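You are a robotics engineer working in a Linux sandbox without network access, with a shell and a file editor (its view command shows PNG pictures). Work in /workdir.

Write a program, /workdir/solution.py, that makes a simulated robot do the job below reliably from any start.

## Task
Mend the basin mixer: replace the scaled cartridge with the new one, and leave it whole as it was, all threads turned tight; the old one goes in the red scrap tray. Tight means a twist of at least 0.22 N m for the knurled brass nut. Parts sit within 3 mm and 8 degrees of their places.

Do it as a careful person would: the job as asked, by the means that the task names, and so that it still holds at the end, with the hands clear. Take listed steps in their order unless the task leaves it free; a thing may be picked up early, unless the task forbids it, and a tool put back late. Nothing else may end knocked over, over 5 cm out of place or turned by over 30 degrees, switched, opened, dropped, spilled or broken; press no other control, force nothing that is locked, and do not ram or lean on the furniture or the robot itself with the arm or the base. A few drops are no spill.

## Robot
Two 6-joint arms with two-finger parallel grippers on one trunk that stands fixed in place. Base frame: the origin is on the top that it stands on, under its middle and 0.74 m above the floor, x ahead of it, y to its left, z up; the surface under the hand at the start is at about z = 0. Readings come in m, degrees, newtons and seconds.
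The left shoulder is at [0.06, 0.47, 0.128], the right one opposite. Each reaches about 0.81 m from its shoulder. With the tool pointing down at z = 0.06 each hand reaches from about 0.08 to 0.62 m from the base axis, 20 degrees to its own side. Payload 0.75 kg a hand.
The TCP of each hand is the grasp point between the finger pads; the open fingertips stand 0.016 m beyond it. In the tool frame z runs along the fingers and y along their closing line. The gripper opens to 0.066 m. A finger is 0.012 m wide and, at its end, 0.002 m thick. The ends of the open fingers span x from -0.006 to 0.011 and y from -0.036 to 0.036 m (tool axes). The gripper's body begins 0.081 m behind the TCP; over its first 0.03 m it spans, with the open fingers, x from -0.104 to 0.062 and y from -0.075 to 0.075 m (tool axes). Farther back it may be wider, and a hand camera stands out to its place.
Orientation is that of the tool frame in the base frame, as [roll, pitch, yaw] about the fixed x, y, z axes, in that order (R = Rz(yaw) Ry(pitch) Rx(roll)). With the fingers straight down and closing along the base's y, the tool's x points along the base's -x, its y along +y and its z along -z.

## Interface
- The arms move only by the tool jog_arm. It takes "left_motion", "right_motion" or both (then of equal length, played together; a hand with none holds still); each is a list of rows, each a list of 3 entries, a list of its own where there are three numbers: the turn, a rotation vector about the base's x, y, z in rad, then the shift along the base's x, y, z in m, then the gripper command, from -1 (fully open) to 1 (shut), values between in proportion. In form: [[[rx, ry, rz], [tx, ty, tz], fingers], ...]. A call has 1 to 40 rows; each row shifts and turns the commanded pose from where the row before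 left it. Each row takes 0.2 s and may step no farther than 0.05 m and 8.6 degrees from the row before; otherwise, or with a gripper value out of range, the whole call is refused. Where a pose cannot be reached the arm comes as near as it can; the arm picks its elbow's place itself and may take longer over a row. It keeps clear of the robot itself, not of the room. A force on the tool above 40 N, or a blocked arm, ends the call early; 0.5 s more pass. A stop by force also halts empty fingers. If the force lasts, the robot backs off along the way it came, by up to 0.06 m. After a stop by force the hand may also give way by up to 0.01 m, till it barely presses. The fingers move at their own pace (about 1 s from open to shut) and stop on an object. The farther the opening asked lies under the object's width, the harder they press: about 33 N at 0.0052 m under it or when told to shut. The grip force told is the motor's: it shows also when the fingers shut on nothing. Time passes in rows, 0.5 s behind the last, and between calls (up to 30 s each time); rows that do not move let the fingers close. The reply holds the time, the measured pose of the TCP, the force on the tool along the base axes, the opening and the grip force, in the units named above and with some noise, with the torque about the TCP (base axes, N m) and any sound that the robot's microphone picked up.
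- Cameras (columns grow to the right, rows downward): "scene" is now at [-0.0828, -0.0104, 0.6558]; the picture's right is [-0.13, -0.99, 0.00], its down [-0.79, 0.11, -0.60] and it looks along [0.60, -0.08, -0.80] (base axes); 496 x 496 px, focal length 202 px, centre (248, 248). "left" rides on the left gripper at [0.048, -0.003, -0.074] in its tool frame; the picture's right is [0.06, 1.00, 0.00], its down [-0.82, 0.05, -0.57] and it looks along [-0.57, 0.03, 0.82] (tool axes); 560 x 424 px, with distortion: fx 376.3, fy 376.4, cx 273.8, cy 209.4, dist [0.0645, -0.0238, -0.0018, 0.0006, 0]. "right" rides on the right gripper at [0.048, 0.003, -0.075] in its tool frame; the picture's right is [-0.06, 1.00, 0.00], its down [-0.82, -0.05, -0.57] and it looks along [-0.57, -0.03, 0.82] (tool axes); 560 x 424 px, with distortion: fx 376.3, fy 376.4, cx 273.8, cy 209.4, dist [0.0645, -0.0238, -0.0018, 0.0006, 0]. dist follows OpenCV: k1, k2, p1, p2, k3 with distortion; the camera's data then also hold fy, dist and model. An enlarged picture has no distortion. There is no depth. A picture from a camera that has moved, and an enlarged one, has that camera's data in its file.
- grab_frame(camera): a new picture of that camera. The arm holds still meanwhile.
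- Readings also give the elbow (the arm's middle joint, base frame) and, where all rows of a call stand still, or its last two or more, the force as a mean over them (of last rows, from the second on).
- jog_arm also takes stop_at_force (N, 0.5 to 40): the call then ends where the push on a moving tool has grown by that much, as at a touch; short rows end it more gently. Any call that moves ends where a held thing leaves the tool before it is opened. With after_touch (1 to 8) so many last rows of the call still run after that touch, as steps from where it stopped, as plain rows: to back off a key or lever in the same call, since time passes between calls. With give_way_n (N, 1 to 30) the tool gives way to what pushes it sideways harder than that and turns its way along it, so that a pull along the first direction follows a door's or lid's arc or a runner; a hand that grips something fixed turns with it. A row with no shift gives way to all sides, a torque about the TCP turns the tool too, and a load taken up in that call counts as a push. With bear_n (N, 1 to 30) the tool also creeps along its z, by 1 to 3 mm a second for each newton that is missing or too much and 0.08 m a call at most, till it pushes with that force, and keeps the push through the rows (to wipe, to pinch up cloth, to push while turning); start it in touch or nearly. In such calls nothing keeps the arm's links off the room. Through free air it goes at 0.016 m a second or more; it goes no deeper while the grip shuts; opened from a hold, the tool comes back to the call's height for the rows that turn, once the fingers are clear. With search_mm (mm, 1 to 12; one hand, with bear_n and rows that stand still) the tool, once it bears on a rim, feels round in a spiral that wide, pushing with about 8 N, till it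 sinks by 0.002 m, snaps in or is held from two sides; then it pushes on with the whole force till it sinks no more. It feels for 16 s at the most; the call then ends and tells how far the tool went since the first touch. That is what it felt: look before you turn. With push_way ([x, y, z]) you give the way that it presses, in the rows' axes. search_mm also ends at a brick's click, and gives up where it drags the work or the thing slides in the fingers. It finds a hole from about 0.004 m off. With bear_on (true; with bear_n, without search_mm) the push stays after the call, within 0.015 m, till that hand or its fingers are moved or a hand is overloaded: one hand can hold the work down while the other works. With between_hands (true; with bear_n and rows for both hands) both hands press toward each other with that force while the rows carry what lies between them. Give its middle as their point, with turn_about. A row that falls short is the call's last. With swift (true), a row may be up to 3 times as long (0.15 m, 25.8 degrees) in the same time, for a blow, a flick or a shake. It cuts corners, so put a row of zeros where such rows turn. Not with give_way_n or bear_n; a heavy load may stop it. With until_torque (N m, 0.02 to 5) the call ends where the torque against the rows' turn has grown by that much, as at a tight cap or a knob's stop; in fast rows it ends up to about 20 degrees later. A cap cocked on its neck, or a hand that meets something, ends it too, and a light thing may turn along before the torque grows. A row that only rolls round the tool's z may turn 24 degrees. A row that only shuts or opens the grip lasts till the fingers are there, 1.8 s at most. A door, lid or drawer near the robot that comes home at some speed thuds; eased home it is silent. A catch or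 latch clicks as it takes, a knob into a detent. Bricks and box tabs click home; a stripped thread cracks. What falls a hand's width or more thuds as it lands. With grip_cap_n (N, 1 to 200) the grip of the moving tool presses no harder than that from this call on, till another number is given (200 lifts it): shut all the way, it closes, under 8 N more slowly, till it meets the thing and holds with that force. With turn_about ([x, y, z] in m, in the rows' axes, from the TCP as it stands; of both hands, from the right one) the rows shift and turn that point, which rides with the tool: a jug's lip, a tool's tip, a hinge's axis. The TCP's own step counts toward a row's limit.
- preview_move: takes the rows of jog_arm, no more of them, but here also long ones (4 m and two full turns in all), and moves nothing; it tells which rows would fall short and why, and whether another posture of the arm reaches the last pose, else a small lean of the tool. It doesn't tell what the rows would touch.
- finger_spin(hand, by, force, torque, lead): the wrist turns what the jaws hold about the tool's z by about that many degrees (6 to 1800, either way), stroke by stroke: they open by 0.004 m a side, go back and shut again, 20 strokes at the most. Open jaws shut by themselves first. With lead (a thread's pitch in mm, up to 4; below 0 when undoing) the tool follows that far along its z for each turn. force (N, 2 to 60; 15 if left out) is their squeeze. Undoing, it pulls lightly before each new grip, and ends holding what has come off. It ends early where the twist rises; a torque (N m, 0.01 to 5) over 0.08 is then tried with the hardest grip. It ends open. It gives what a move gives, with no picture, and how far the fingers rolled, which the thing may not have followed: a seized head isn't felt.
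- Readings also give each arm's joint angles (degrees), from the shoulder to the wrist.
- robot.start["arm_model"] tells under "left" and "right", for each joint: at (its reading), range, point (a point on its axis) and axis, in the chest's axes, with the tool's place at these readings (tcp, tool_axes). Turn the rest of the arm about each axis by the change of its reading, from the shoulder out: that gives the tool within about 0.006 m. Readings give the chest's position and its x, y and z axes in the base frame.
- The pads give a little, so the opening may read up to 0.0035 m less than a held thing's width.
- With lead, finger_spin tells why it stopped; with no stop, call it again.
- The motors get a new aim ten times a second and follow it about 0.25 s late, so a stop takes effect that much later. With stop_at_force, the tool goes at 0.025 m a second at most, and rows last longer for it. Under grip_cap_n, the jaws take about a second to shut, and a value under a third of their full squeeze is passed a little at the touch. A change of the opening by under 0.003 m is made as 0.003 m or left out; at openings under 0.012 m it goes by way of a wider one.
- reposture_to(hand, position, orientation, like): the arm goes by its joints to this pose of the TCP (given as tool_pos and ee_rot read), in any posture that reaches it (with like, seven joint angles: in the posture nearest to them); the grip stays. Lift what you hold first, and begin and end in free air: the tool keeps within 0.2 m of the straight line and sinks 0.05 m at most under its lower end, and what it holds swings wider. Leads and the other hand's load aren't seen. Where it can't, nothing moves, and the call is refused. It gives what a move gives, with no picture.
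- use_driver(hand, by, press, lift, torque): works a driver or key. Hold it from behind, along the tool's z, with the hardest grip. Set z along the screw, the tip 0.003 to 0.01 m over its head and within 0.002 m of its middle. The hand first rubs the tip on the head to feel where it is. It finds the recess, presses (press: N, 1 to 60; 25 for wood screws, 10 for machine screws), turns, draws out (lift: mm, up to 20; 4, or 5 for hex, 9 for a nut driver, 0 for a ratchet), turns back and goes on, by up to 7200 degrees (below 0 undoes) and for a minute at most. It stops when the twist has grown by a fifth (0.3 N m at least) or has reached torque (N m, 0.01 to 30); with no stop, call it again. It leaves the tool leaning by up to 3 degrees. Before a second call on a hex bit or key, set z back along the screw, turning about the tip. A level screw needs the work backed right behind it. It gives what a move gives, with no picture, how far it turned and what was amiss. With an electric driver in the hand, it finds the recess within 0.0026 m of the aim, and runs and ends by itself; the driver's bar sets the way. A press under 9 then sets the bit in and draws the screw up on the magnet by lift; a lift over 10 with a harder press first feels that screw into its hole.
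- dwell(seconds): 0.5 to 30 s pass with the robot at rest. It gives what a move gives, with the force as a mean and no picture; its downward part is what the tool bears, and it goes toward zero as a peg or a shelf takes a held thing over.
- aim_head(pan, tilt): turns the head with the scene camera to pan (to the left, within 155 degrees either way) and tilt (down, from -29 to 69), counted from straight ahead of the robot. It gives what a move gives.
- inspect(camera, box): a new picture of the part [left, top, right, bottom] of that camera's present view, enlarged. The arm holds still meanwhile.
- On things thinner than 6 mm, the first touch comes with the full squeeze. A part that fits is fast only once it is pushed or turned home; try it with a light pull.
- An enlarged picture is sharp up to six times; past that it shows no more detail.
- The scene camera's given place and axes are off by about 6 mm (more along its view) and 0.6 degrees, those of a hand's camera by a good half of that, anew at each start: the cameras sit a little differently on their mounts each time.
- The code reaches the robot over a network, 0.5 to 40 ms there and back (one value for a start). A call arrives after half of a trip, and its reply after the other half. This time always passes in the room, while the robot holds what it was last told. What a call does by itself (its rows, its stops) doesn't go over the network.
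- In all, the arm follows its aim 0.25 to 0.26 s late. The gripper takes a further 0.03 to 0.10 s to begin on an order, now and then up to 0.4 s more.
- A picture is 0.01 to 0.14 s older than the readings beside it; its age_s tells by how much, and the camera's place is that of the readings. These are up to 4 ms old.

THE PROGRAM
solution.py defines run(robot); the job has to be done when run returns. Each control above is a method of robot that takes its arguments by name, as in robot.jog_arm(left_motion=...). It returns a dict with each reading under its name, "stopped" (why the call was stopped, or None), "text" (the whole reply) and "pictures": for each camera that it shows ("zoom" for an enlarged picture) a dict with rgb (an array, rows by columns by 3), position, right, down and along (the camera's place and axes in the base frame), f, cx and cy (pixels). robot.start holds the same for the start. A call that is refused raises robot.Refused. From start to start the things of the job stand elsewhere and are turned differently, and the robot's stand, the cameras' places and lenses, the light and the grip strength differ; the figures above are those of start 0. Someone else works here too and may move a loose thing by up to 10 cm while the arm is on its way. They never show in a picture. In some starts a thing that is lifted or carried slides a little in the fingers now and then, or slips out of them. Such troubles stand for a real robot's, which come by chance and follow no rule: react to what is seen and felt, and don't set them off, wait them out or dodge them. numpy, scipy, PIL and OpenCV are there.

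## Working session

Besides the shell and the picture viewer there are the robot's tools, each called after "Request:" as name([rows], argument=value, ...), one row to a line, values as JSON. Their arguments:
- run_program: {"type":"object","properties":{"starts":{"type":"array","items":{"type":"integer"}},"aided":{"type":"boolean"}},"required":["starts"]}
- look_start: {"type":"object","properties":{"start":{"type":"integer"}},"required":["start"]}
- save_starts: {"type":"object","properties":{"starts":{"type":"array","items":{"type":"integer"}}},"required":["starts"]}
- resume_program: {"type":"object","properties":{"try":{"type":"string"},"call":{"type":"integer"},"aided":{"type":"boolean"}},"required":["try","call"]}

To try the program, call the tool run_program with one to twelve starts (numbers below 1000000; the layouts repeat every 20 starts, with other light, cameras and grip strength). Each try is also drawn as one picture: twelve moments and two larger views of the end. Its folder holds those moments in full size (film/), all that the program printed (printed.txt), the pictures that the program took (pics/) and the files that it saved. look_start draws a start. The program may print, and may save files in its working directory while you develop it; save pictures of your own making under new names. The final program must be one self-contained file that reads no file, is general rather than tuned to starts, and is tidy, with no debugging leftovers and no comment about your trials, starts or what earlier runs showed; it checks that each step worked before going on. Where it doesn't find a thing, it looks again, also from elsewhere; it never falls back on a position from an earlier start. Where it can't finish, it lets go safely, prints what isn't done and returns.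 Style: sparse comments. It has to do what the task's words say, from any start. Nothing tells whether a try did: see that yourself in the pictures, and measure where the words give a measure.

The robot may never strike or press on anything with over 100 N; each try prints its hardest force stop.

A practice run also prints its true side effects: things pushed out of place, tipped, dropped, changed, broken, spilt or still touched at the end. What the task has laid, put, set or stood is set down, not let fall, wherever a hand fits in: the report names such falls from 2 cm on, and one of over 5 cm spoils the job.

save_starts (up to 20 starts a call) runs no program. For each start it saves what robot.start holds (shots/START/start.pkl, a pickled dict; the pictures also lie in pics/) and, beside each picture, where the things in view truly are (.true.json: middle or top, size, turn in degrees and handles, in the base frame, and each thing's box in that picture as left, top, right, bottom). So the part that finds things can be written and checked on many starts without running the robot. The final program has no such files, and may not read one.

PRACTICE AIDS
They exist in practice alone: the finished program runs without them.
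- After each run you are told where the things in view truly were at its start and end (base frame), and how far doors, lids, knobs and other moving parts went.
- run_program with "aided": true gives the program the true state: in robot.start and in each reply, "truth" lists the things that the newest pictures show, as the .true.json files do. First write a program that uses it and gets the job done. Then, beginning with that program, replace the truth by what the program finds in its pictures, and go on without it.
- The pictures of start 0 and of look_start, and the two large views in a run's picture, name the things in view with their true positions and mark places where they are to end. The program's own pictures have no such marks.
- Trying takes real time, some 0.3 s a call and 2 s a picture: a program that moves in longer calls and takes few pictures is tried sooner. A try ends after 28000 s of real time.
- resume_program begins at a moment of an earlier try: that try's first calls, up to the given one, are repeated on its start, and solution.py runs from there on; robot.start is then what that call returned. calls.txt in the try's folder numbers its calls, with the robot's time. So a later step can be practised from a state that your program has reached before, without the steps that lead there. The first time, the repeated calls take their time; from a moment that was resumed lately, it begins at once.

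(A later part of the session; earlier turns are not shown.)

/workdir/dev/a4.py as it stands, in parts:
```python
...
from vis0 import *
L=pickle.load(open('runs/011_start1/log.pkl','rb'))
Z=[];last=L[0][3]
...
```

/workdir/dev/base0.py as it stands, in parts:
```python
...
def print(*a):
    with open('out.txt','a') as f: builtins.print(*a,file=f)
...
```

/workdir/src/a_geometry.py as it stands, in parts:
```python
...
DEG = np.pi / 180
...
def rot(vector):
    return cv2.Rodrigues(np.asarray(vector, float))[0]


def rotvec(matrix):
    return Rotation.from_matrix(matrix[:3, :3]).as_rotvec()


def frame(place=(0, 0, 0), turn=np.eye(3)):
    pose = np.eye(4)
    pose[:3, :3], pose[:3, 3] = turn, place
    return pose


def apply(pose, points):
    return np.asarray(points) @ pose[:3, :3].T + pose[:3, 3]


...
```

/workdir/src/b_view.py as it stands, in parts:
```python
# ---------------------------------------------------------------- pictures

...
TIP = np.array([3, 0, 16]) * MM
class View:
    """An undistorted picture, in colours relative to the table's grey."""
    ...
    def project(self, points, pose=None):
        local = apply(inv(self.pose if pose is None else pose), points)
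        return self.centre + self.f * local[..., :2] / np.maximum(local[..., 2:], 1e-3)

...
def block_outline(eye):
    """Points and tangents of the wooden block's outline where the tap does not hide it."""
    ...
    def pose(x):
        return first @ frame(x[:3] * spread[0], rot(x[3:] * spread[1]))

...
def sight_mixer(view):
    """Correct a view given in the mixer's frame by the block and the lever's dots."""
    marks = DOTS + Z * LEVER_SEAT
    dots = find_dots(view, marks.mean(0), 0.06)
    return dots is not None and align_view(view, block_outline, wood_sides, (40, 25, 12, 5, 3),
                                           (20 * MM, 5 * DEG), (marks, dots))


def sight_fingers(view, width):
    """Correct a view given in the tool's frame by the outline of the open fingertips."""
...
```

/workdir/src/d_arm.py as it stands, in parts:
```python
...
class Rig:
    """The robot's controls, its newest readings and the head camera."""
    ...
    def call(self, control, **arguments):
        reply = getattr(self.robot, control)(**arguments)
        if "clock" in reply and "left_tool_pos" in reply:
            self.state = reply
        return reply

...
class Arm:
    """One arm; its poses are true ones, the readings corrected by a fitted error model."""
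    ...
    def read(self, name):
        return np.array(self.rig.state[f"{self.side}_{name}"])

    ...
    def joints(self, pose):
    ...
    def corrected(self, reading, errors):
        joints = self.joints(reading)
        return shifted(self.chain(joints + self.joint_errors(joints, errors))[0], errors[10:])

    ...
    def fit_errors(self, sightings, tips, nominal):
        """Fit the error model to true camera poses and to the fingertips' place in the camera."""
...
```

View /tmp/m.png

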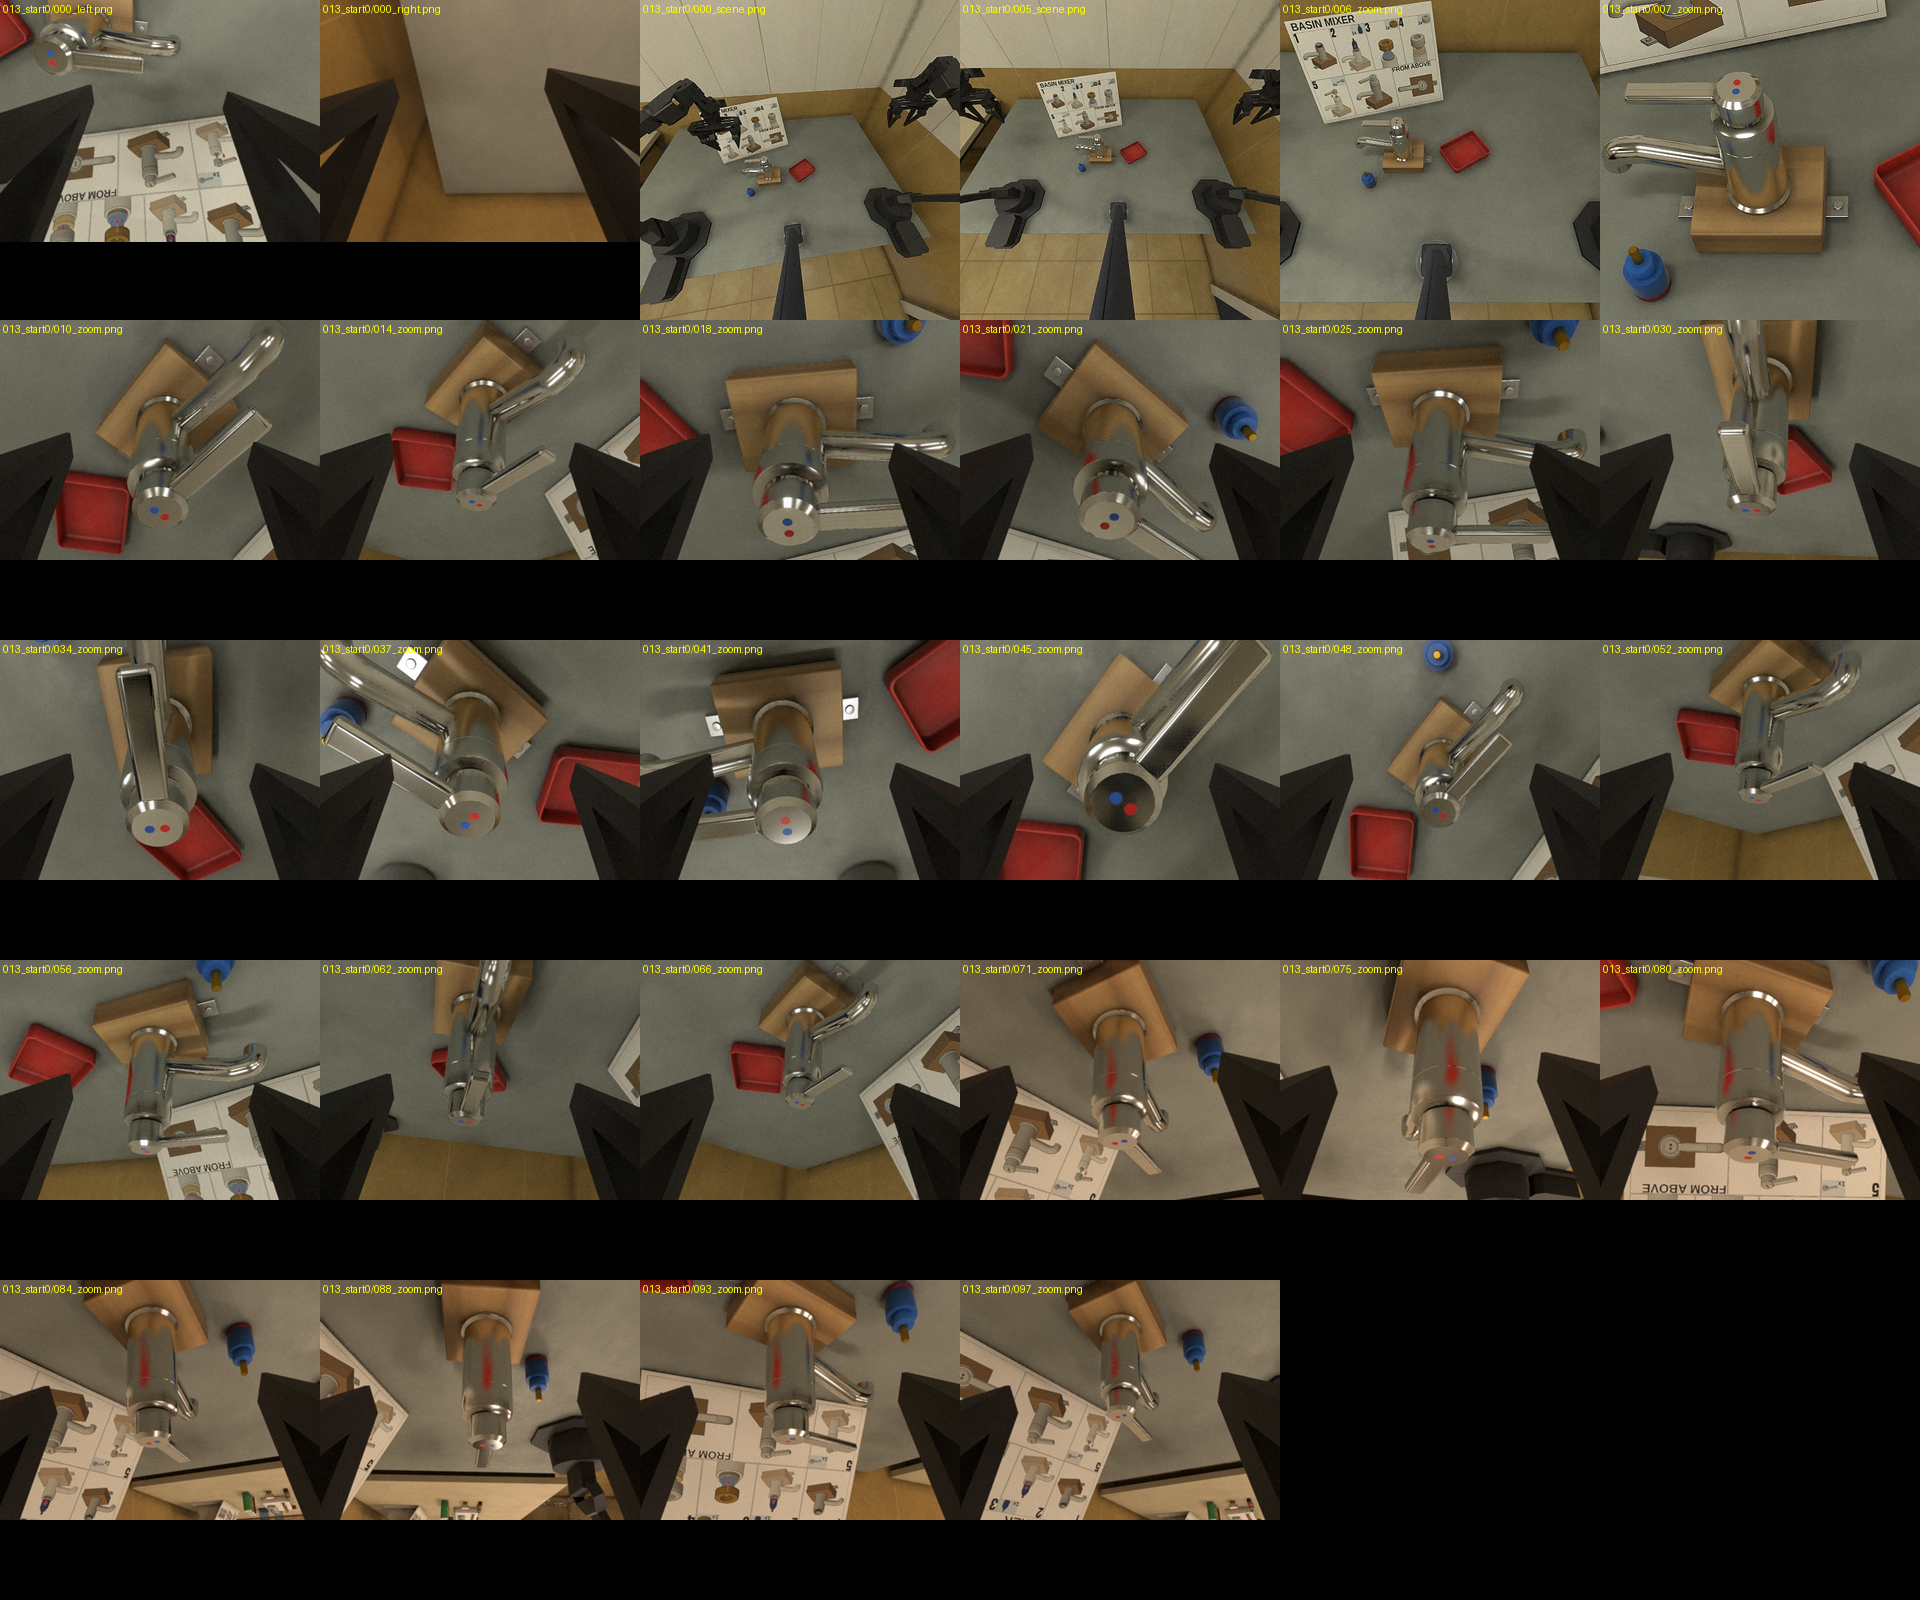

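```bash
cd /workdir; cat > dev/off.py <<'EOF'
# offline helpers: exec src, load logs
import glob,pickle,sys,numpy as np,cv2,time
np.set_printoptions(precision=4,suppress=True,linewidth=200)
for _f in sorted(glob.glob('/workdir/src/*.py')): exec(compile(open(_f).read(),_f,'exec'))
def load(d):
    if not d.startswith('runs') and not d.startswith('/'): d='/workdir/runs/'+d
    return pickle.load(open(d+'/log.pkl','rb'))
def unpack(p): return dict(p,rgb=cv2.imdecode(p['rgb'],1)) if p['rgb'].ndim<3 else p
class Fake:
    def __init__(s,L):
        s.start=dict(L[0][3]); s.start['pictures']={c:unpack(p) for c,p in s.start['pictures'].items()}
def views(L,cam):
    st=L[0][3]
    for n,name,kw,r in L:
        if 'left_tool_pos' in r: st=r
        if name=='inspect' and kw['camera']==cam:
            v=View(unpack(r['pictures']['zoom']),r['pose'],r['grey']); v.n=n; v.state=st; v.reply=r
            yield v
def truth(r,name):
    for t in r.get('truth',[]):
        if t['name']==name and 'centre' in t: return t
def img(v,k=1):
    im=np.clip(v.rgb*115,0,255).astype(np.uint8)[...,::-1].copy()
    return cv2.resize(im,None,fx=k,fy=k,interpolation=cv2.INTER_CUBIC) if k!=1 else im
def dots(im,px,c=(0,255,0),k=1,r=1):
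    for p in np.reshape(px,(-1,2)):
        if np.isfinite(p).all() and abs(p).max()<5000: cv2.circle(im,tuple(np.round(((p+.5)*k-.5)*16).astype(int)),int(r*16),c,-1,cv2.LINE_AA,4)
    return im
def label(im,s): cv2.putText(im,str(s),(3,14),0,.5,(0,255,255),1,cv2.LINE_AA); return im
def montage(ims,cols,w,out='/tmp/m.png'):
    ims=[cv2.resize(i,(w,int(i.shape[0]*w/i.shape[1])),interpolation=cv2.INTER_AREA) for i in ims]
    h=max(i.shape[0] for i in ims); rows=-(-len(ims)//cols); M=np.zeros((rows*h,cols*w,3),np.uint8)
    for k,i in enumerate(ims): M[k//cols*h:k//cols*h+i.shape[0],k%cols*w:k%cols*w+w]=i
    cv2.imwrite(out,M)
EOF
cat > dev/a5.py <<'EOF'
exec(open('/workdir/dev/off.py').read())
for d in sys.argv[1:]:
  L=load(d); rig=Rig(Fake(L)); m=np.array(truth(L[0][3],'chrome cover')['centre'])*(1,1,0); M=frame(m)
  ims=[]
  for side in('left','right'):
    a=Arm(rig,side); S=[];tips=[]
    for v in views(L,side):
        rig.state=v.state
        v.pose=inv(M)@v.pose; t=time.time(); ok=sight_mixer(v)
        im=img(v); dots(im,v.project(block_outline(v.pose[:3,3])[0]),(0,255,0) if ok else (0,0,255))
        if ok: S.append((a.reading,M@v.pose))
        v.pose=a.mount; ok2=sight_fingers(v,a.width)
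        tip=apply(inv(v.pose),TIP)
        dots(im,v.project(np.array([TIP+(x,s*a.width/2,0) for x in(-.005,.005) for s in(-1,1)])),(0,255,0) if ok2 else (0,0,255),r=2)
        if ok2: tips.append(tip)
        print(side,v.n,ok,ok2,tip*1e3,round(time.time()-t,2)); ims.append(label(im,v.n))
    rig.state=L[0][3]
    if S:
        nom=a.mount; print('fit',a.fit_errors(S,tips,nom)); print(a.errors[:10]/DEG,a.errors[10:]*1e3,(inv(nom)@a.mount)[:3,3]*1e3,rotvec(inv(nom)@a.mount)/DEG)
        for rd,cam in S:
            miss=inv(cam)@a.corrected(rd,a.errors)@a.mount; print('   ',(apply(miss,Z*.1)-Z*.1)*1e3,rotvec(miss)/DEG)
  montage(ims,5,400)
EOF
python3 dev/a5.py 013_start0
```

```text
left 9 True True [  1.5719 -11.112  108.0473] 0.25
left 12 True True [  1.5226 -11.0728 107.8989] 0.24
left 15 True True [  1.5617 -11.1271 108.0337] 0.26
left 18 True True [  1.5473 -11.1022 107.9937] 0.27
left 21 False True [  1.5645 -11.2269 107.9637] 0.12
left 25 True True [  1.5218 -11.1019 108.0119] 0.24
left 28 True True [  1.535  -11.1117 108.0081] 0.22
left 31 True False [ -3.2434 -17.0935 120.9483] 0.24
left 34 True True [  1.5805 -11.0744 108.0213] 0.26
left 37 True True [  1.5122 -11.1408 108.0416] 0.2
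left 40 True True [  1.5121 -11.13   108.0373] 0.22
left 43 True True [  1.4695 -11.1605 108.0597] 0.22
left 46 False True [  1.5413 -11.0763 108.0112] 0.1
left 50 True True [  1.5855 -11.1109 108.0125] 0.23
left 53 True True [  1.5381 -11.0942 108.0021] 0.2
fit 0.5358149356350053
[ 0.8468 -0.0241  0.6538 -2.5345 -1.3551 -1.5338 -0.0174 -0.0329 -0.327  -0.0706] [-2.3484  2.6393  1.5592] [-1.5991 -4.6169 -8.1116] [0.1359 0.3661 0.2331]
    [-0.1912 -0.1833 -0.2967] [-0.137   0.0952 -0.048 ]
    [ 0.0365  0.0158 -0.013 ] [-0.0301  0.0106  0.0267]
    [0.0016 0.0432 0.0596] [ 0.0165 -0.0536  0.029 ]
    [-0.0068  0.5835  0.7477] [ 0.122  -0.0198  0.1075]
    [-0.0792  0.312   0.9452] [ 0.1286  0.0052 -0.0735]
    [ 0.4765 -0.0853 -0.287 ] [-0.0391 -0.0432  0.0265]
    [ 0.0328 -0.1677  0.1155] [-0.0698 -0.0416 -0.0384]
    [0.1311 0.1489 0.1465] [ 0.0119 -0.0581  0.0049]
    [-0.06   -0.0154  0.0404] [ 0.0593 -0.0613  0.0104]
    [-0.2638 -0.2535  0.9146] [-0.0743  0.0876 -0.119 ]
    [-0.0456 -0.6655 -1.1866] [-0.2458  0.0327  0.0665]
    [0.2352 0.1868 0.138 ] [ 0.1645 -0.0306  0.0246]
    [-0.1055  0.1791 -0.1154] [ 0.0533  0.0868 -0.0359]
right 57 True True [ -2.6271 -15.7506  95.5712] 0.16
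right 60 True True [ -2.6385 -15.7437  95.6191] 0.16
right 64 False True [ -2.63   -15.753   95.6428] 0.07
right 67 True True [ -2.6626 -15.7435  95.6091] 0.17
right 70 False True [ -2.7568 -15.7181  95.5866] 0.07
right 74 False True [ -2.6633 -15.7481  95.6421] 0.08
right 77 True True [ -2.6425 -15.7187  95.5809] 0.18
fit 0.2631864894957897
[ 0.301   0.0064 -0.2067 -1.26   -2.0569 -0.8441  0.0099  0.0239  0.4966 -0.4679] [-10.2372   1.1318  -0.3208] [ 0.6758 -0.416   5.4421] [-0.1044  0.1687  0.1073]
    [0.0218 0.1156 0.0643] [0.0111 0.091  0.0203]
    [ 0.0951 -0.0325  0.132 ] [-0.0071 -0.0439  0.0282]
    [-0.1535 -0.044  -0.1804] [-0.0175 -0.0225 -0.0524]
    [0.0341 0.0085 0.1053] [ 0.0249 -0.0246 -0.0017]
```

View /tmp/m.png

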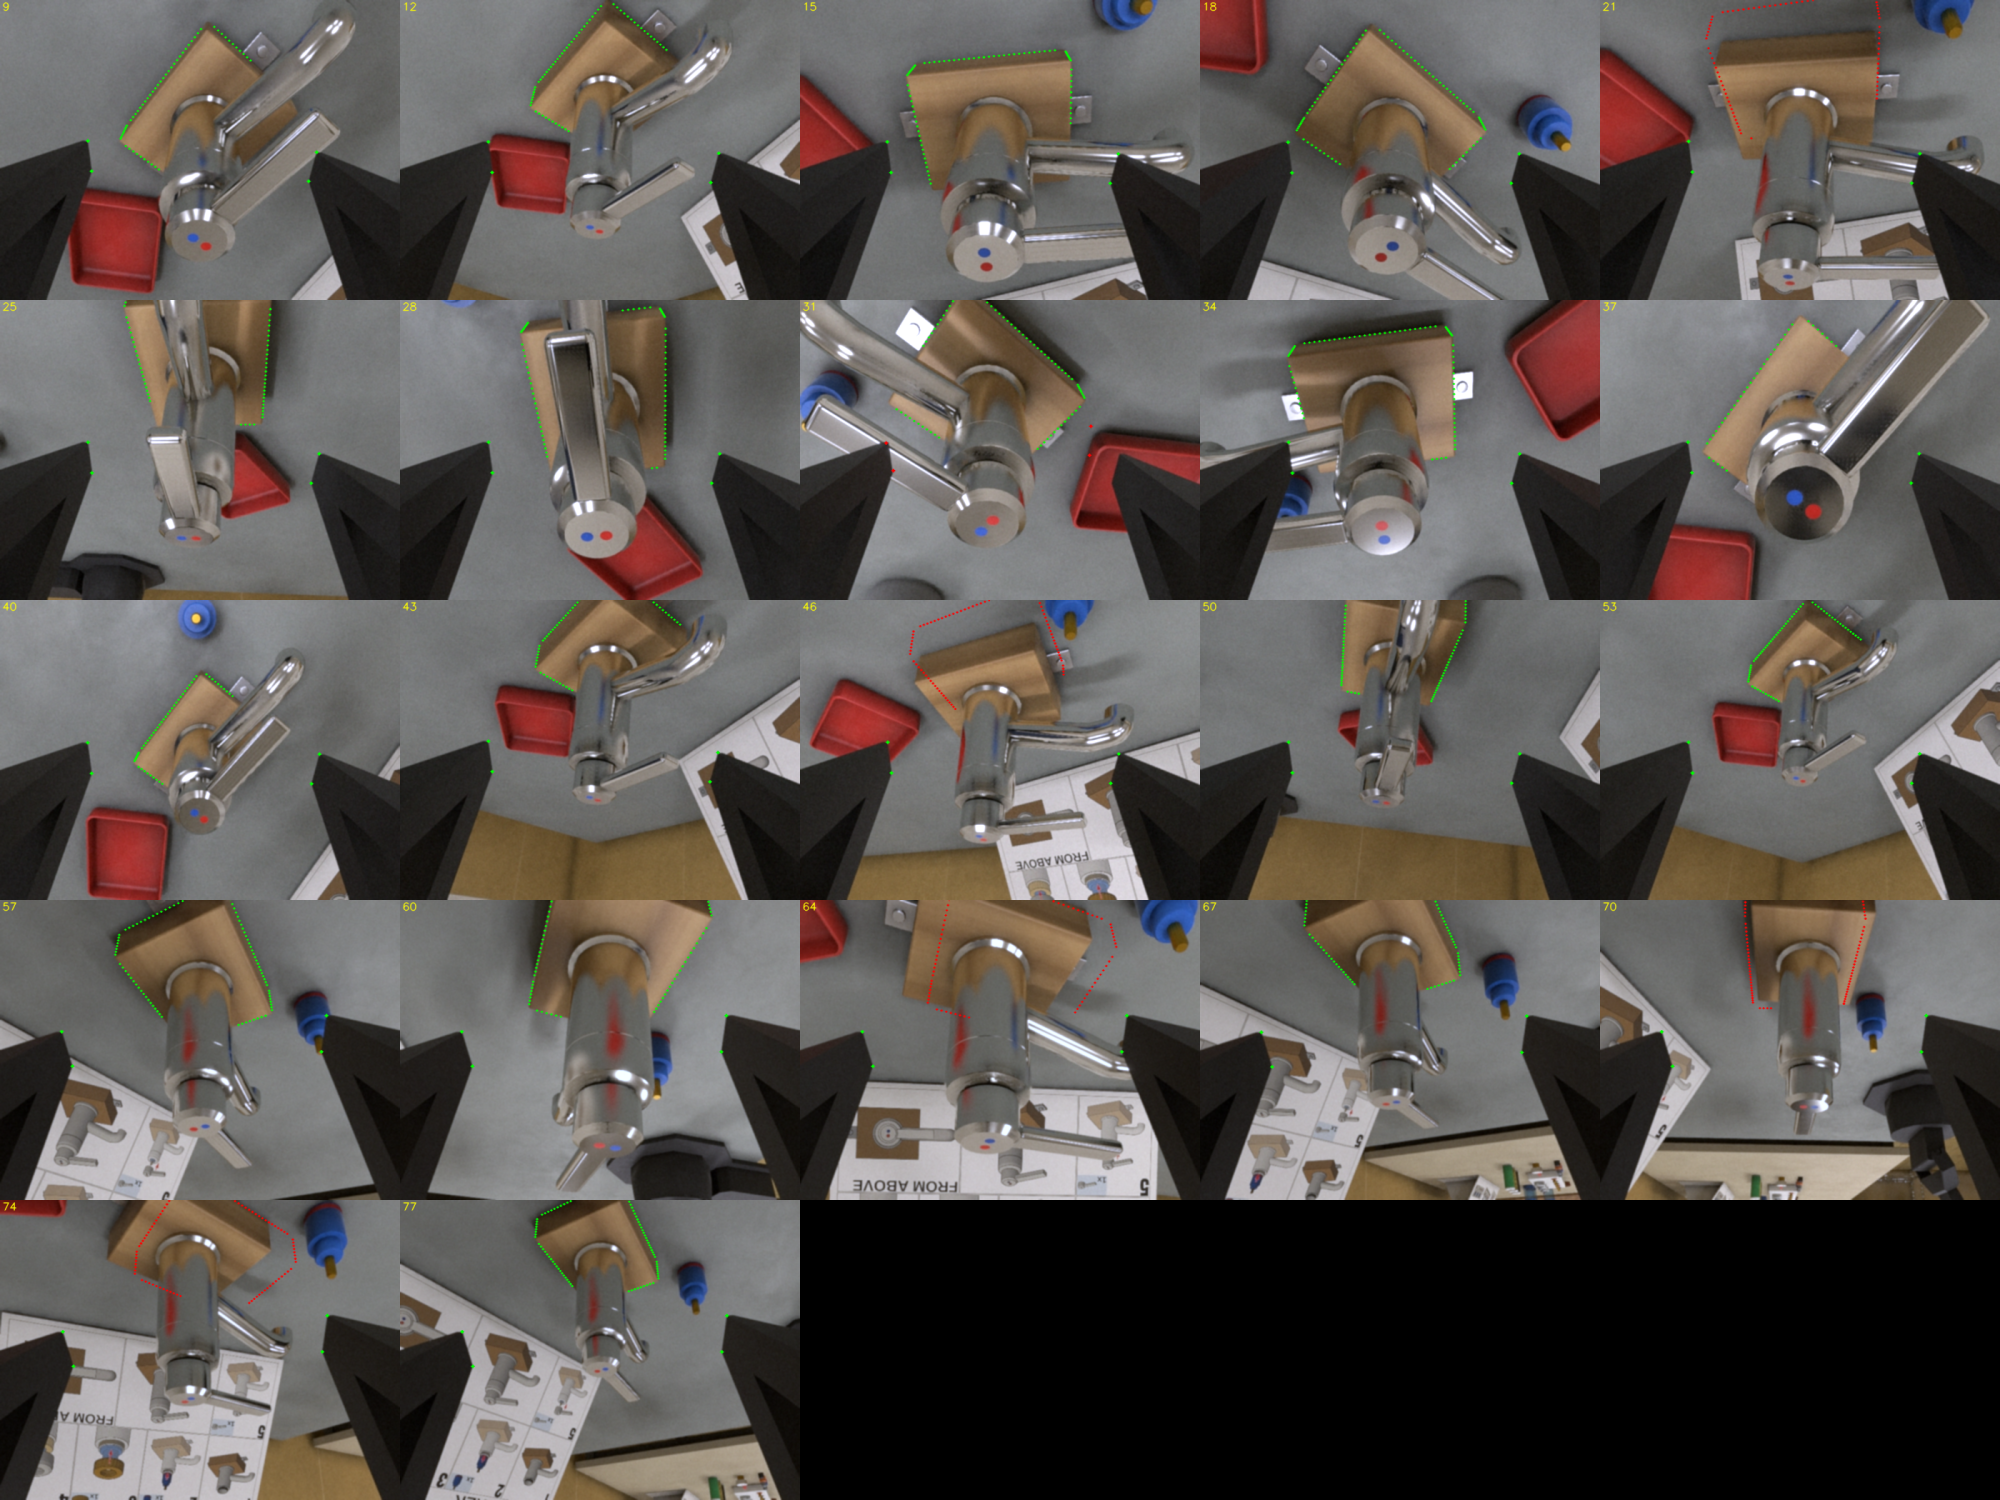

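```bash
cd /workdir; python3 dev/a5.py 013_start14 013_start28 013_start50 013_start71 | grep -v "True True"
```

```text
left 18 False True [  1.5797 -13.7144  97.917 ] 0.1
left 31 False True [  1.6009 -13.7123  97.9225] 0.09
fit 0.6657694384215251
[ 0.2318 -0.3798  1.2861 -0.8152  0.3023  2.6307  0.0003 -0.1579 -0.3567 -0.1651] [3.8396 0.9352 0.6483] [-0.7427 -1.6226  2.315 ] [ 0.4306 -0.4654 -0.2171]
    [ 0.0145 -0.2333 -0.0948] [-0.0069  0.0755 -0.0188]
    [ 0.0954 -0.074   0.2665] [ 0.0376 -0.0506  0.0009]
    [-0.0357  0.1092  0.148 ] [-0.0039  0.0125 -0.0193]
    [0.2129 0.7798 1.1185] [ 0.0795 -0.0576 -0.0533]
    [-0.0766  0.1651  0.0612] [ 0.1127  0.0005 -0.0437]
    [-0.2055 -0.1524 -0.6417] [-0.0881  0.0754  0.0204]
    [ 0.394  -0.1545 -1.4743] [-0.0716 -0.1475  0.0643]
    [-0.1981 -0.0615 -0.3951] [-0.0605  0.0522  0.0714]
right 55 False True [ -3.9193 -16.1953  94.3571] 0.12
right 64 False True [ -3.9707 -16.1735  94.3561] 0.1
right 68 False True [ -3.8993 -16.1548  94.3644] 0.12
fit 0.5198310109757707
[-0.9927 -0.1189  0.2794  3.0804 -1.2594  0.1032  0.0045 -0.052  -0.0807  0.0947] [-4.9048 -1.7618 -1.0213] [3.024  1.7959 7.4017] [0.4263 0.0273 0.0482]
    [ 0.0749 -0.0503  0.1481] [-0.0038 -0.0003 -0.0051]
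    [0.0241 0.1521 0.3969] [0.0109 0.0382 0.0375]
    [-0.1498 -0.0269  0.1772] [-0.0748  0.0416 -0.0232]
    [ 0.4289 -0.3405  0.176 ] [-0.1047 -0.0101 -0.0441]
    [-0.1142  0.2249 -0.2233] [ 0.1098  0.0858 -0.0356]
    [ 0.3259  0.0407 -0.3832] [ 0.0593 -0.1577  0.0152]
    [-0.6105  0.0908  0.1891] [ 0.012  -0.0651  0.0632]
left 21 False True [ -0.0678 -15.6021 103.2595] 0.08
left 25 False True [ -0.2043 -15.6228 103.2454] 0.11
left 43 True False [  1.1501 -16.6212 102.8435] 0.16
fit 0.9910502231432651
[ 0.4399 -0.2223  0.3002 -1.3768  0.6669  1.806   0.0227 -0.0918 -0.0508  0.2019] [ 1.994   1.2966 -0.6859] [ 0.5014  0.6971 -2.7167] [0.3154 0.0703 0.0994]
    [ 0.0882  0.0164 -0.059 ] [-0.1098 -0.0938  0.0788]
    [-0.2853  0.0896  0.3395] [0.0652 0.2369 0.093 ]
    [ 0.1366 -0.1847 -0.1657] [-0.1704  0.0198 -0.0346]
    [ 0.2032 -0.0402  0.1094] [-0.0772 -0.0335 -0.0706]
    [0.2194 0.3407 0.3391] [ 0.2016 -0.2675  0.4396]
    [-0.2649 -0.1319 -0.0939] [ 0.0273 -0.0104 -0.1241]
    [ 0.0873 -0.2518  0.0041] [-0.052  -0.0816 -0.038 ]
    [0.1354 0.1853 0.1043] [-0.0022  0.0257  0.0565]
    [-0.3538 -0.2945 -0.4698] [-0.0793  0.0903 -0.0341]
    [-0.8045  0.6253  2.1999] [ 0.5059  0.522  -0.2529]
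    [ 0.2803 -0.588  -0.1721] [-0.1205 -0.089  -0.0593]
    [0.2354 0.4173 0.8421] [ 0.1675 -0.0169  0.1383]
fit 0.5561266160774325
[ 0.3953 -0.3282  0.4945 -1.1407 -0.808   1.974   0.0047 -0.0865 -0.2454 -0.4224] [-1.1702  1.0188 -1.3439] [ 0.3964 -0.9751  4.5158] [0.4495 0.3918 0.1863]
    [-0.1659  0.0532 -0.0502] [-0.0421  0.0694 -0.023 ]
    [-0.1521  0.2763 -0.1751] [0.2257 0.0292 0.0883]
    [-0.1222 -0.2085  0.0974] [-0.1434 -0.0445  0.0617]
    [-0.0425 -0.1601 -0.3243] [-0.0552  0.0499 -0.0553]
    [0.0117 0.356  0.0732] [ 0.0912 -0.027   0.0043]
    [ 0.0279 -0.2691  0.0679] [-0.0547  0.0202 -0.0296]
    [ 0.2256  0.0446 -0.0228] [ 0.035  -0.0625 -0.0587]
left 21 False True [  0.5056 -16.2037 102.2948] 0.09
left 25 True False [ -2.2525 -19.6329 108.0771] 0.21
left 28 False True [ -0.0102 -15.577  101.8113] 0.15
left 47 False True [  0.0606 -15.5008 101.7537] 0.08
left 51 False True [  0.0279 -15.5181 101.7537] 0.08
fit 0.9820145917050632
[-0.0457  0.5836 -0.0775  0.9315  0.7617  0.4043 -0.0274 -0.0217 -0.7479 -0.0205] [-0.3433 -1.1785 -0.0829] [-0.3643 -0.0542 -1.3981] [-0.0985  0.0435 -0.0405]
    [-0.0083 -0.3295 -0.2881] [-0.1452  0.0112  0.0275]
    [-0.0176  0.3698  0.4372] [ 0.0425  0.0354 -0.0153]
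    [-0.2483  0.1503 -0.4624] [ 0.0835 -0.0868 -0.0408]
    [-0.0788  0.3426 -0.3925] [ 0.1963 -0.0336  0.0715]
    [-0.6623 -0.4579  0.8683] [-0.0852 -0.1426 -0.1217]
    [-0.0124 -0.1527  0.3411] [-0.0967 -0.0496  0.0724]
    [0.0217 0.0555 0.3321] [-0.022   0.1598  0.1323]
    [0.073  0.1745 0.0921] [ 0.0909 -0.0807 -0.0139]
    [ 0.2654 -0.058   0.5857] [-0.0182  0.0227 -0.0258]
    [-0.0884 -0.2796 -1.4845] [-0.1475  0.0822  0.0195]
    [-0.0091  0.3191 -0.234 ] [ 0.1867  0.1822 -0.1295]
right 65 False True [ -2.3574 -16.5438 104.7354] 0.09
right 71 False True [ -2.4868 -16.5317 104.7151] 0.09
right 75 False True [ -2.4484 -16.5342 104.6472] 0.09
fit 0.39416071241824097
[ 0.398   1.9978 -0.2991  1.396  -3.2964 -1.9469 -0.1372 -0.3409  0.1743  1.0424] [ -7.786  -11.6738   0.8588] [ 3.0107  1.1286 -3.2507] [0.1202 0.1041 0.02  ]
    [ 0.1202 -0.3646  0.0162] [-0.2724 -0.1168 -0.018 ]
    [-0.2004  0.1896  0.2334] [ 0.1496  0.2159 -0.1279]
    [-0.5361 -0.0402  0.0338] [-0.0112  0.1232  0.0221]
    [ 0.427   0.1128 -0.0859] [ 0.0315 -0.1971  0.1119]
left 21 False True [  4.387  -10.2004 104.3186] 0.08
left 46 False True [  4.5594 -10.3699 104.0822] 0.09
fit 0.8799938849476523
[-0.7946  0.6268 -0.6818  2.6288 -0.7497  1.2854 -0.0083  0.0644 -0.4293 -0.4703] [-5.7388 -1.6591 -0.1557] [-4.0123 -4.25   -3.7373] [ 0.4762 -0.4035 -0.2428]
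    [-0.3634  0.2004 -0.4346] [ 0.0141  0.0607 -0.0704]
    [0.138  0.4816 0.1084] [ 0.0029 -0.0341  0.0197]
    [-0.0726  0.3423 -0.1086] [ 0.0817 -0.0782  0.0202]
    [ 0.0769  0.1676 -0.1115] [ 0.1376 -0.0894  0.1636]
    [-0.0265 -0.3884  0.3033] [-0.1244 -0.0952 -0.0582]
    [-0.0687 -0.2746 -0.3194] [-0.1401  0.0293 -0.0075]
    [-0.1469 -0.0716  1.1873] [-0.0156  0.1712 -0.0743]
    [0.1047 0.0983 0.0931] [0.0051 0.1489 0.1522]
    [ 0.0726  0.01   -0.2082] [ 0.116  -0.0144  0.031 ]
    [0.3596 0.1407 1.1127] [ 0.0579 -0.0169 -0.1338]
    [-0.1923 -0.4175 -1.2177] [-0.2332  0.0286  0.1217]
    [-0.0196 -0.2585 -0.0231] [-0.1193 -0.1338 -0.112 ]
    [ 0.1093  0.1995 -0.4772] [0.1551 0.089  0.0066]
right 63 False True [ -1.3066 -13.3476 102.9507] 0.1
right 67 False True [ -1.1362 -13.3824 102.9535] 0.1
fit 0.1688047609450587
[ 0.0523  0.2545 -0.2245  0.3885  0.675  -3.1354 -0.0289  0.026   0.0398 -0.2498] [ 2.8842 -1.7378  0.1749] [ 1.9242 -2.603  -1.7887] [0.0385 0.2737 0.1475]
    [ 0.1479 -0.0006  0.1351] [-0.0078 -0.1166 -0.0016]
    [-0.1571  0.0233 -0.0296] [0.0079 0.061  0.0314]
    [ 0.029  -0.0262 -0.0888] [-0.001   0.0283 -0.0356]
```

```bash
cd /workdir; cat > dev/a6.py <<'EOF'
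exec(open('/workdir/dev/off.py').read())
for d in sys.argv[1:]:
  L=load(d); rig=Rig(Fake(L)); side='left'; a=Arm(rig,side); aim=a.reading; print(d)
  for n,name,kw,r in L:
    if name=='jog_arm' and side+'_motion' in kw:
        Q=[a.joints(aim)]
        for w,t,g in kw[side+'_motion']:
            aim=frame(aim[:3,3]+t,rot(w)@aim[:3,:3]); Q.append(a.joints(aim))
        rig.state=r; Q=np.array(Q)
        if len(Q)>2:
            # travel since last reversal
            tr=[]
            for j in range(6):
                dq=np.diff(Q[:,j])[::-1]; s=np.sign(dq[0]); k=np.argmax(np.r_[np.sign(dq)!=s,True]); tr.append(dq[:k].sum()/DEG)
            last=np.array(tr); e0=(a.joints(a.reading)-Q[-1])/DEG
        else: print(n,last.round(0),e0.round(2),((a.joints(a.reading)-Q[-1])/DEG-e0).round(2),r[side+'_wrist_force'])
EOF
python3 dev/a6.py 013_start0 013_start50 013_start71
```

```text
013_start0
8 [-57.  28. -19.   1.   0.   8.] [ 0.6  -0.54  0.59 -0.91  0.44  0.14] [-0.12  0.15 -0.09  0.1  -0.06 -0.01] [-3.1, 3.4, -1.8]
11 [ -0. -29.  29.   0. -20.  -0.] [ 0.81  0.57 -0.97 -1.03  1.08  1.04] [-0.04  0.01  0.01  0.05 -0.02  0.13] [0.9, -1.9, 2.2]
14 [ -6.  35. -33.  -1.  18. -51.] [ 0.18 -0.68  1.11  0.09 -0.47  0.38] [-0.02  0.06 -0.15  0.    0.1  -0.02] [-1.2, 4.2, -2.9]
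17 [ -1.  10. -16.  -1.   6. -46.] [-0.23 -0.29  0.73  0.86  0.   -0.1 ] [-0.01  0.03 -0.08  0.    0.05 -0.  ] [-3.1, 4.5, -3.3]
20 [-16. -23.  36.  20. -20.  26.] [ 0.01  0.51  0.02 -0.12 -0.01 -0.13] [ 0.   -0.02  0.02 -0.   -0.    0.  ] [1.2, -4.2, 1.6]
24 [ 9.  4. -3. -7.  5. 28.] [ 0.35  0.42 -0.29 -0.22  1.53 -0.03] [ 0.   -0.   -0.02  0.    0.02 -0.01] [-1.6, 1.2, -0.2]
27 [-19.  13. -20.  22.  13. -22.] [ 0.69  0.2  -0.03 -1.16  1.09  0.72] [ 0.    0.03 -0.08 -0.    0.05  0.  ] [-3.9, 5.0, -3.2]
30 [  2.   9. -14.  -1.   4.  46.] [ 0.29  0.71 -0.75 -0.58  1.93 -0.01] [ 0.    0.04 -0.07 -0.    0.04  0.  ] [-2.1, 3.0, -0.6]
33 [ -2.  10. -17.  -1.   6.  43.] [ 0.02  1.04 -1.54  0.17  2.48 -0.09] [-0.03 -0.08  0.14  0.07 -0.13 -0.01] [-5.4, 5.6, -3.6]
36 [  -6.   -4.   10.   -1.    9. -140.] [ 0.39  1.24 -0.4  -0.6   0.33  0.25] [-0.   -0.03  0.03 -0.   -0.   -0.  ] [1.8, -4.0, 0.9]
39 [  0. -16.  -2.  -1.   9.  -0.] [ 0.42  1.48 -0.38 -0.71  0.58  0.07] [-0.   -0.1   0.01  0.   -0.01 -0.  ] [0.0, 0.1, -2.5]
42 [ -1. -52.  68.   1. -56.  -1.] [ 1.37  0.03 -0.45 -1.71  0.58  2.08] [-0.12 -0.08  0.17  0.13 -0.29 -0.24] [1.2, -1.6, 2.3]
45 [-40.  22. -12.  29.  15. -73.] [-0.27 -0.92  0.75  0.08  0.01  0.47] [ 0.03 -0.04  0.02 -0.04 -0.09  0.05] [-0.4, 2.8, -2.5]
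49 [ 28.  11.  -6. -21.  12.  54.] [ 0.56  0.24  0.22 -0.47  1.15  0.07] [-0.02 -0.05 -0.    0.04 -0.06 -0.05] [-2.6, 0.4, -2.0]
52 [-41. -22.  -6.  32.   9. -73.] [ 2.09  0.05  0.45 -2.06 -0.07  2.13] [ 0.08  0.01 -0.05 -0.04  0.04  0.07] [1.0, 0.6, -2.9]
013_start50
8 [-59.  16.  -7.   0. -12.   5.] [ 0.4  -0.64  0.84 -0.4   0.3   0.13] [ 0.01 -0.04  0.02  0.   -0.08  0.01] [-1.2, 2.4, -1.5]
11 [ -1. -29.  22.   0. -13.  -0.] [ 0.52  0.33 -0.43 -0.58  0.5   0.31] [ 0.01 -0.05  0.06 -0.   -0.01  0.01] [0.6, -1.9, 1.8]
14 [ -7.  35. -25.  -1.  10. -52.] [-0.17 -0.66  1.19  0.15 -0.5  -0.31] [-0.01  0.02 -0.02 -0.    0.   -0.01] [-0.3, 2.5, -1.8]
17 [ -1.   9. -12.  -1.   3. -47.] [-0.18 -0.07  0.55  0.61  0.14 -0.03] [-0.09  0.02 -0.02 -0.    0.01 -0.09] [0.4, 1.6, 0.4]
20 [-21. -20.  28.  21. -13.  22.] [-0.39  0.64 -0.09  0.21  0.28 -0.6 ] [-0.02 -0.02  0.04  0.   -0.01 -0.03] [-1.0, -3.2, 0.9]
24 [ 15.   6.  -4. -10.   7.  42.] [ 0.43 -0.04  0.58 -0.31  0.92  0.5 ] [0. 0. 0. 0. 0. 0.] [-2.7, 1.6, -1.6]
27 [-24.  11. -16.  23.   8. -26.] [ 0.74 -0.37  0.64 -0.89  0.54  0.56] [ 0.    0.03 -0.07 -0.    0.04  0.  ] [-1.0, 3.1, -3.0]
30 [  2.   8. -11.  -1.   2.  47.] [ 0.24  0.36 -0.06 -0.48  1.17 -0.01] [ 0.01  0.01 -0.04  0.    0.02  0.01] [-2.5, 2.0, -2.6]
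33 [ -3.   8. -10.  -1.   3.  42.] [ 0.19  0.42 -0.14 -0.05  1.35 -0.3 ] [ 0.    0.03 -0.04 -0.    0.01  0.  ] [-1.9, 3.0, -1.0]
36 [  -7.   -3.    7.   -1.   11. -141.] [ 0.39  0.58  0.54 -0.24 -0.23  0.48] [-0.01 -0.01 -0.01 -0.    0.02 -0.01] [1.2, -1.6, -1.8]
39 [  0. -15.  -4.  -1.  12.  -1.] [ 0.01  0.39  1.   -0.36 -0.1   0.17] [-0.01 -0.01 -0.05 -0.    0.06 -0.01] [1.4, -1.0, -1.7]
42 [  1. -52.  55.  -0. -44.   0.] [ 1.77 -0.68 -0.33 -1.52  1.02  2.19] [-0.12 -0.04  0.11 -0.02 -0.07 -0.26] [0.4, -0.4, 2.2]
45 [-53.  26. -10.  32.  14. -84.] [-0.78 -0.6   0.58  0.08  0.73 -0.19] [-0.11 -0.08  0.01 -0.01 -0.01 -0.01] [0.9, 0.4, -1.8]
46 [-53.  26. -10.  32.  14. -84.] [-0.78 -0.6   0.58  0.08  0.73 -0.19] [-0.11 -0.07 -0.01 -0.01  0.01 -0.  ] [0.1, 0.1, -0.9]
50 [ 54.  16.  -7. -32.  16.  84.] [ 0.97  0.3   0.31 -0.21  1.11  0.86] [ 0.    0.02 -0.03  0.    0.01 -0.  ] [-1.8, 0.7, -1.3]
53 [-59. -24.  -8.  36.   8. -88.] [ 5.39 -0.34  0.36 -3.27  0.14  4.75] [ 0.    0.02 -0.05  0.    0.03  0.  ] [1.1, 0.2, -2.7]
013_start71
8 [-53.  20. -11.   1. -11.   6.] [ 0.71 -0.54  0.45 -0.8   0.49  0.31] [-0.04  0.06 -0.07  0.    0.01  0.06] [-1.5, 3.4, -1.6]
11 [ -1. -29.  25.   1. -16.  -1.] [ 0.95  0.25 -0.9  -0.91  1.14  0.97] [ 0.02 -0.09  0.14 -0.11 -0.14  0.04] [2.1, -2.5, 2.2]
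14 [ -6.  35. -28.  -1.  14. -51.] [ 0.02 -0.63  0.63  0.03  0.04  0.23] [ 0.04 -0.03  0.01 -0.06 -0.06  0.04] [-2.1, 2.4, -2.2]
17 [ -1.   9. -13.  -1.   4. -47.] [-0.22 -0.55  0.85  0.87 -0.02 -0.02] [-0.01  0.02 -0.05 -0.    0.03 -0.01] [-1.2, 3.3, -1.9]
20 [-18. -21.  30.  20. -16.  24.] [-0.17  0.11  0.08  0.15  0.31 -0.36] [-0.02  0.01 -0.01  0.01  0.04  0.16] [0.9, -2.5, 0.1]
24 [13.  5. -4. -9.  6. 36.] [ 0.5   0.03  0.1  -0.61  1.38  0.18] [ 0.01  0.01 -0.05  0.    0.04 -0.01] [-2.3, 0.8, -1.5]
27 [-21.  12. -17.  23.  10. -24.] [ 0.85 -0.23  0.38 -1.29  0.64  0.76] [ 0.    0.   -0.02 -0.    0.02 -0.  ] [-2.5, 3.2, -2.6]
30 [  2.   8. -12.  -1.   3.  47.] [ 0.16  0.34 -0.38 -0.46  1.84 -0.03] [ 0.01 -0.04  0.04 -0.01 -0.09  0.01] [-3.1, 2.4, -1.1]
33 [ -2.   9. -12.  -1.   4.  43.] [ 0.19  0.95 -1.26  0.28  2.36 -0.31] [ 0.03 -0.03  0.05 -0.08 -0.08  0.01] [-2.2, 4.0, -2.6]
36 [  -7.   -3.    8.   -1.   11. -141.] [ 0.46  0.8  -0.04 -0.54  0.13  0.21] [-0.   -0.03  0.04 -0.   -0.01 -0.  ] [1.4, -3.8, 0.2]
39 [  0. -15.  -3.  -1.  11.  -0.] [ 0.44  0.85  0.09 -0.6   0.54  0.32] [ 0.01 -0.05 -0.14  0.    0.08  0.01] [-0.5, -0.2, -1.9]
42 [ -1. -52.  60.   1. -49.  -2.] [ 1.63 -0.39 -0.48 -1.71  0.72  2.01] [-0.05 -0.02  0.02  0.03 -0.01 -0.05] [-0.1, -2.7, 1.5]
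45 [-46.  24. -11.  30.  15. -78.] [-0.57 -0.71  0.57  0.29  0.53  0.12] [ 0.01  0.02 -0.03 -0.    0.01  0.01] [0.1, 1.1, -2.6]
49 [ 41.  14.  -7. -27.  14.  69.] [ 0.89  0.17 -0.19 -0.36  1.68  0.53] [ 0.    0.02 -0.05  0.    0.03 -0.01] [-2.6, -0.2, -1.8]
52 [-50. -23.  -7.  34.   8. -80.] [ 3.57 -0.26 -0.14 -2.51  0.47  3.24] [ 0.    0.02 -0.05  0.    0.03  0.  ] [-0.1, -0.3, -2.8]
```

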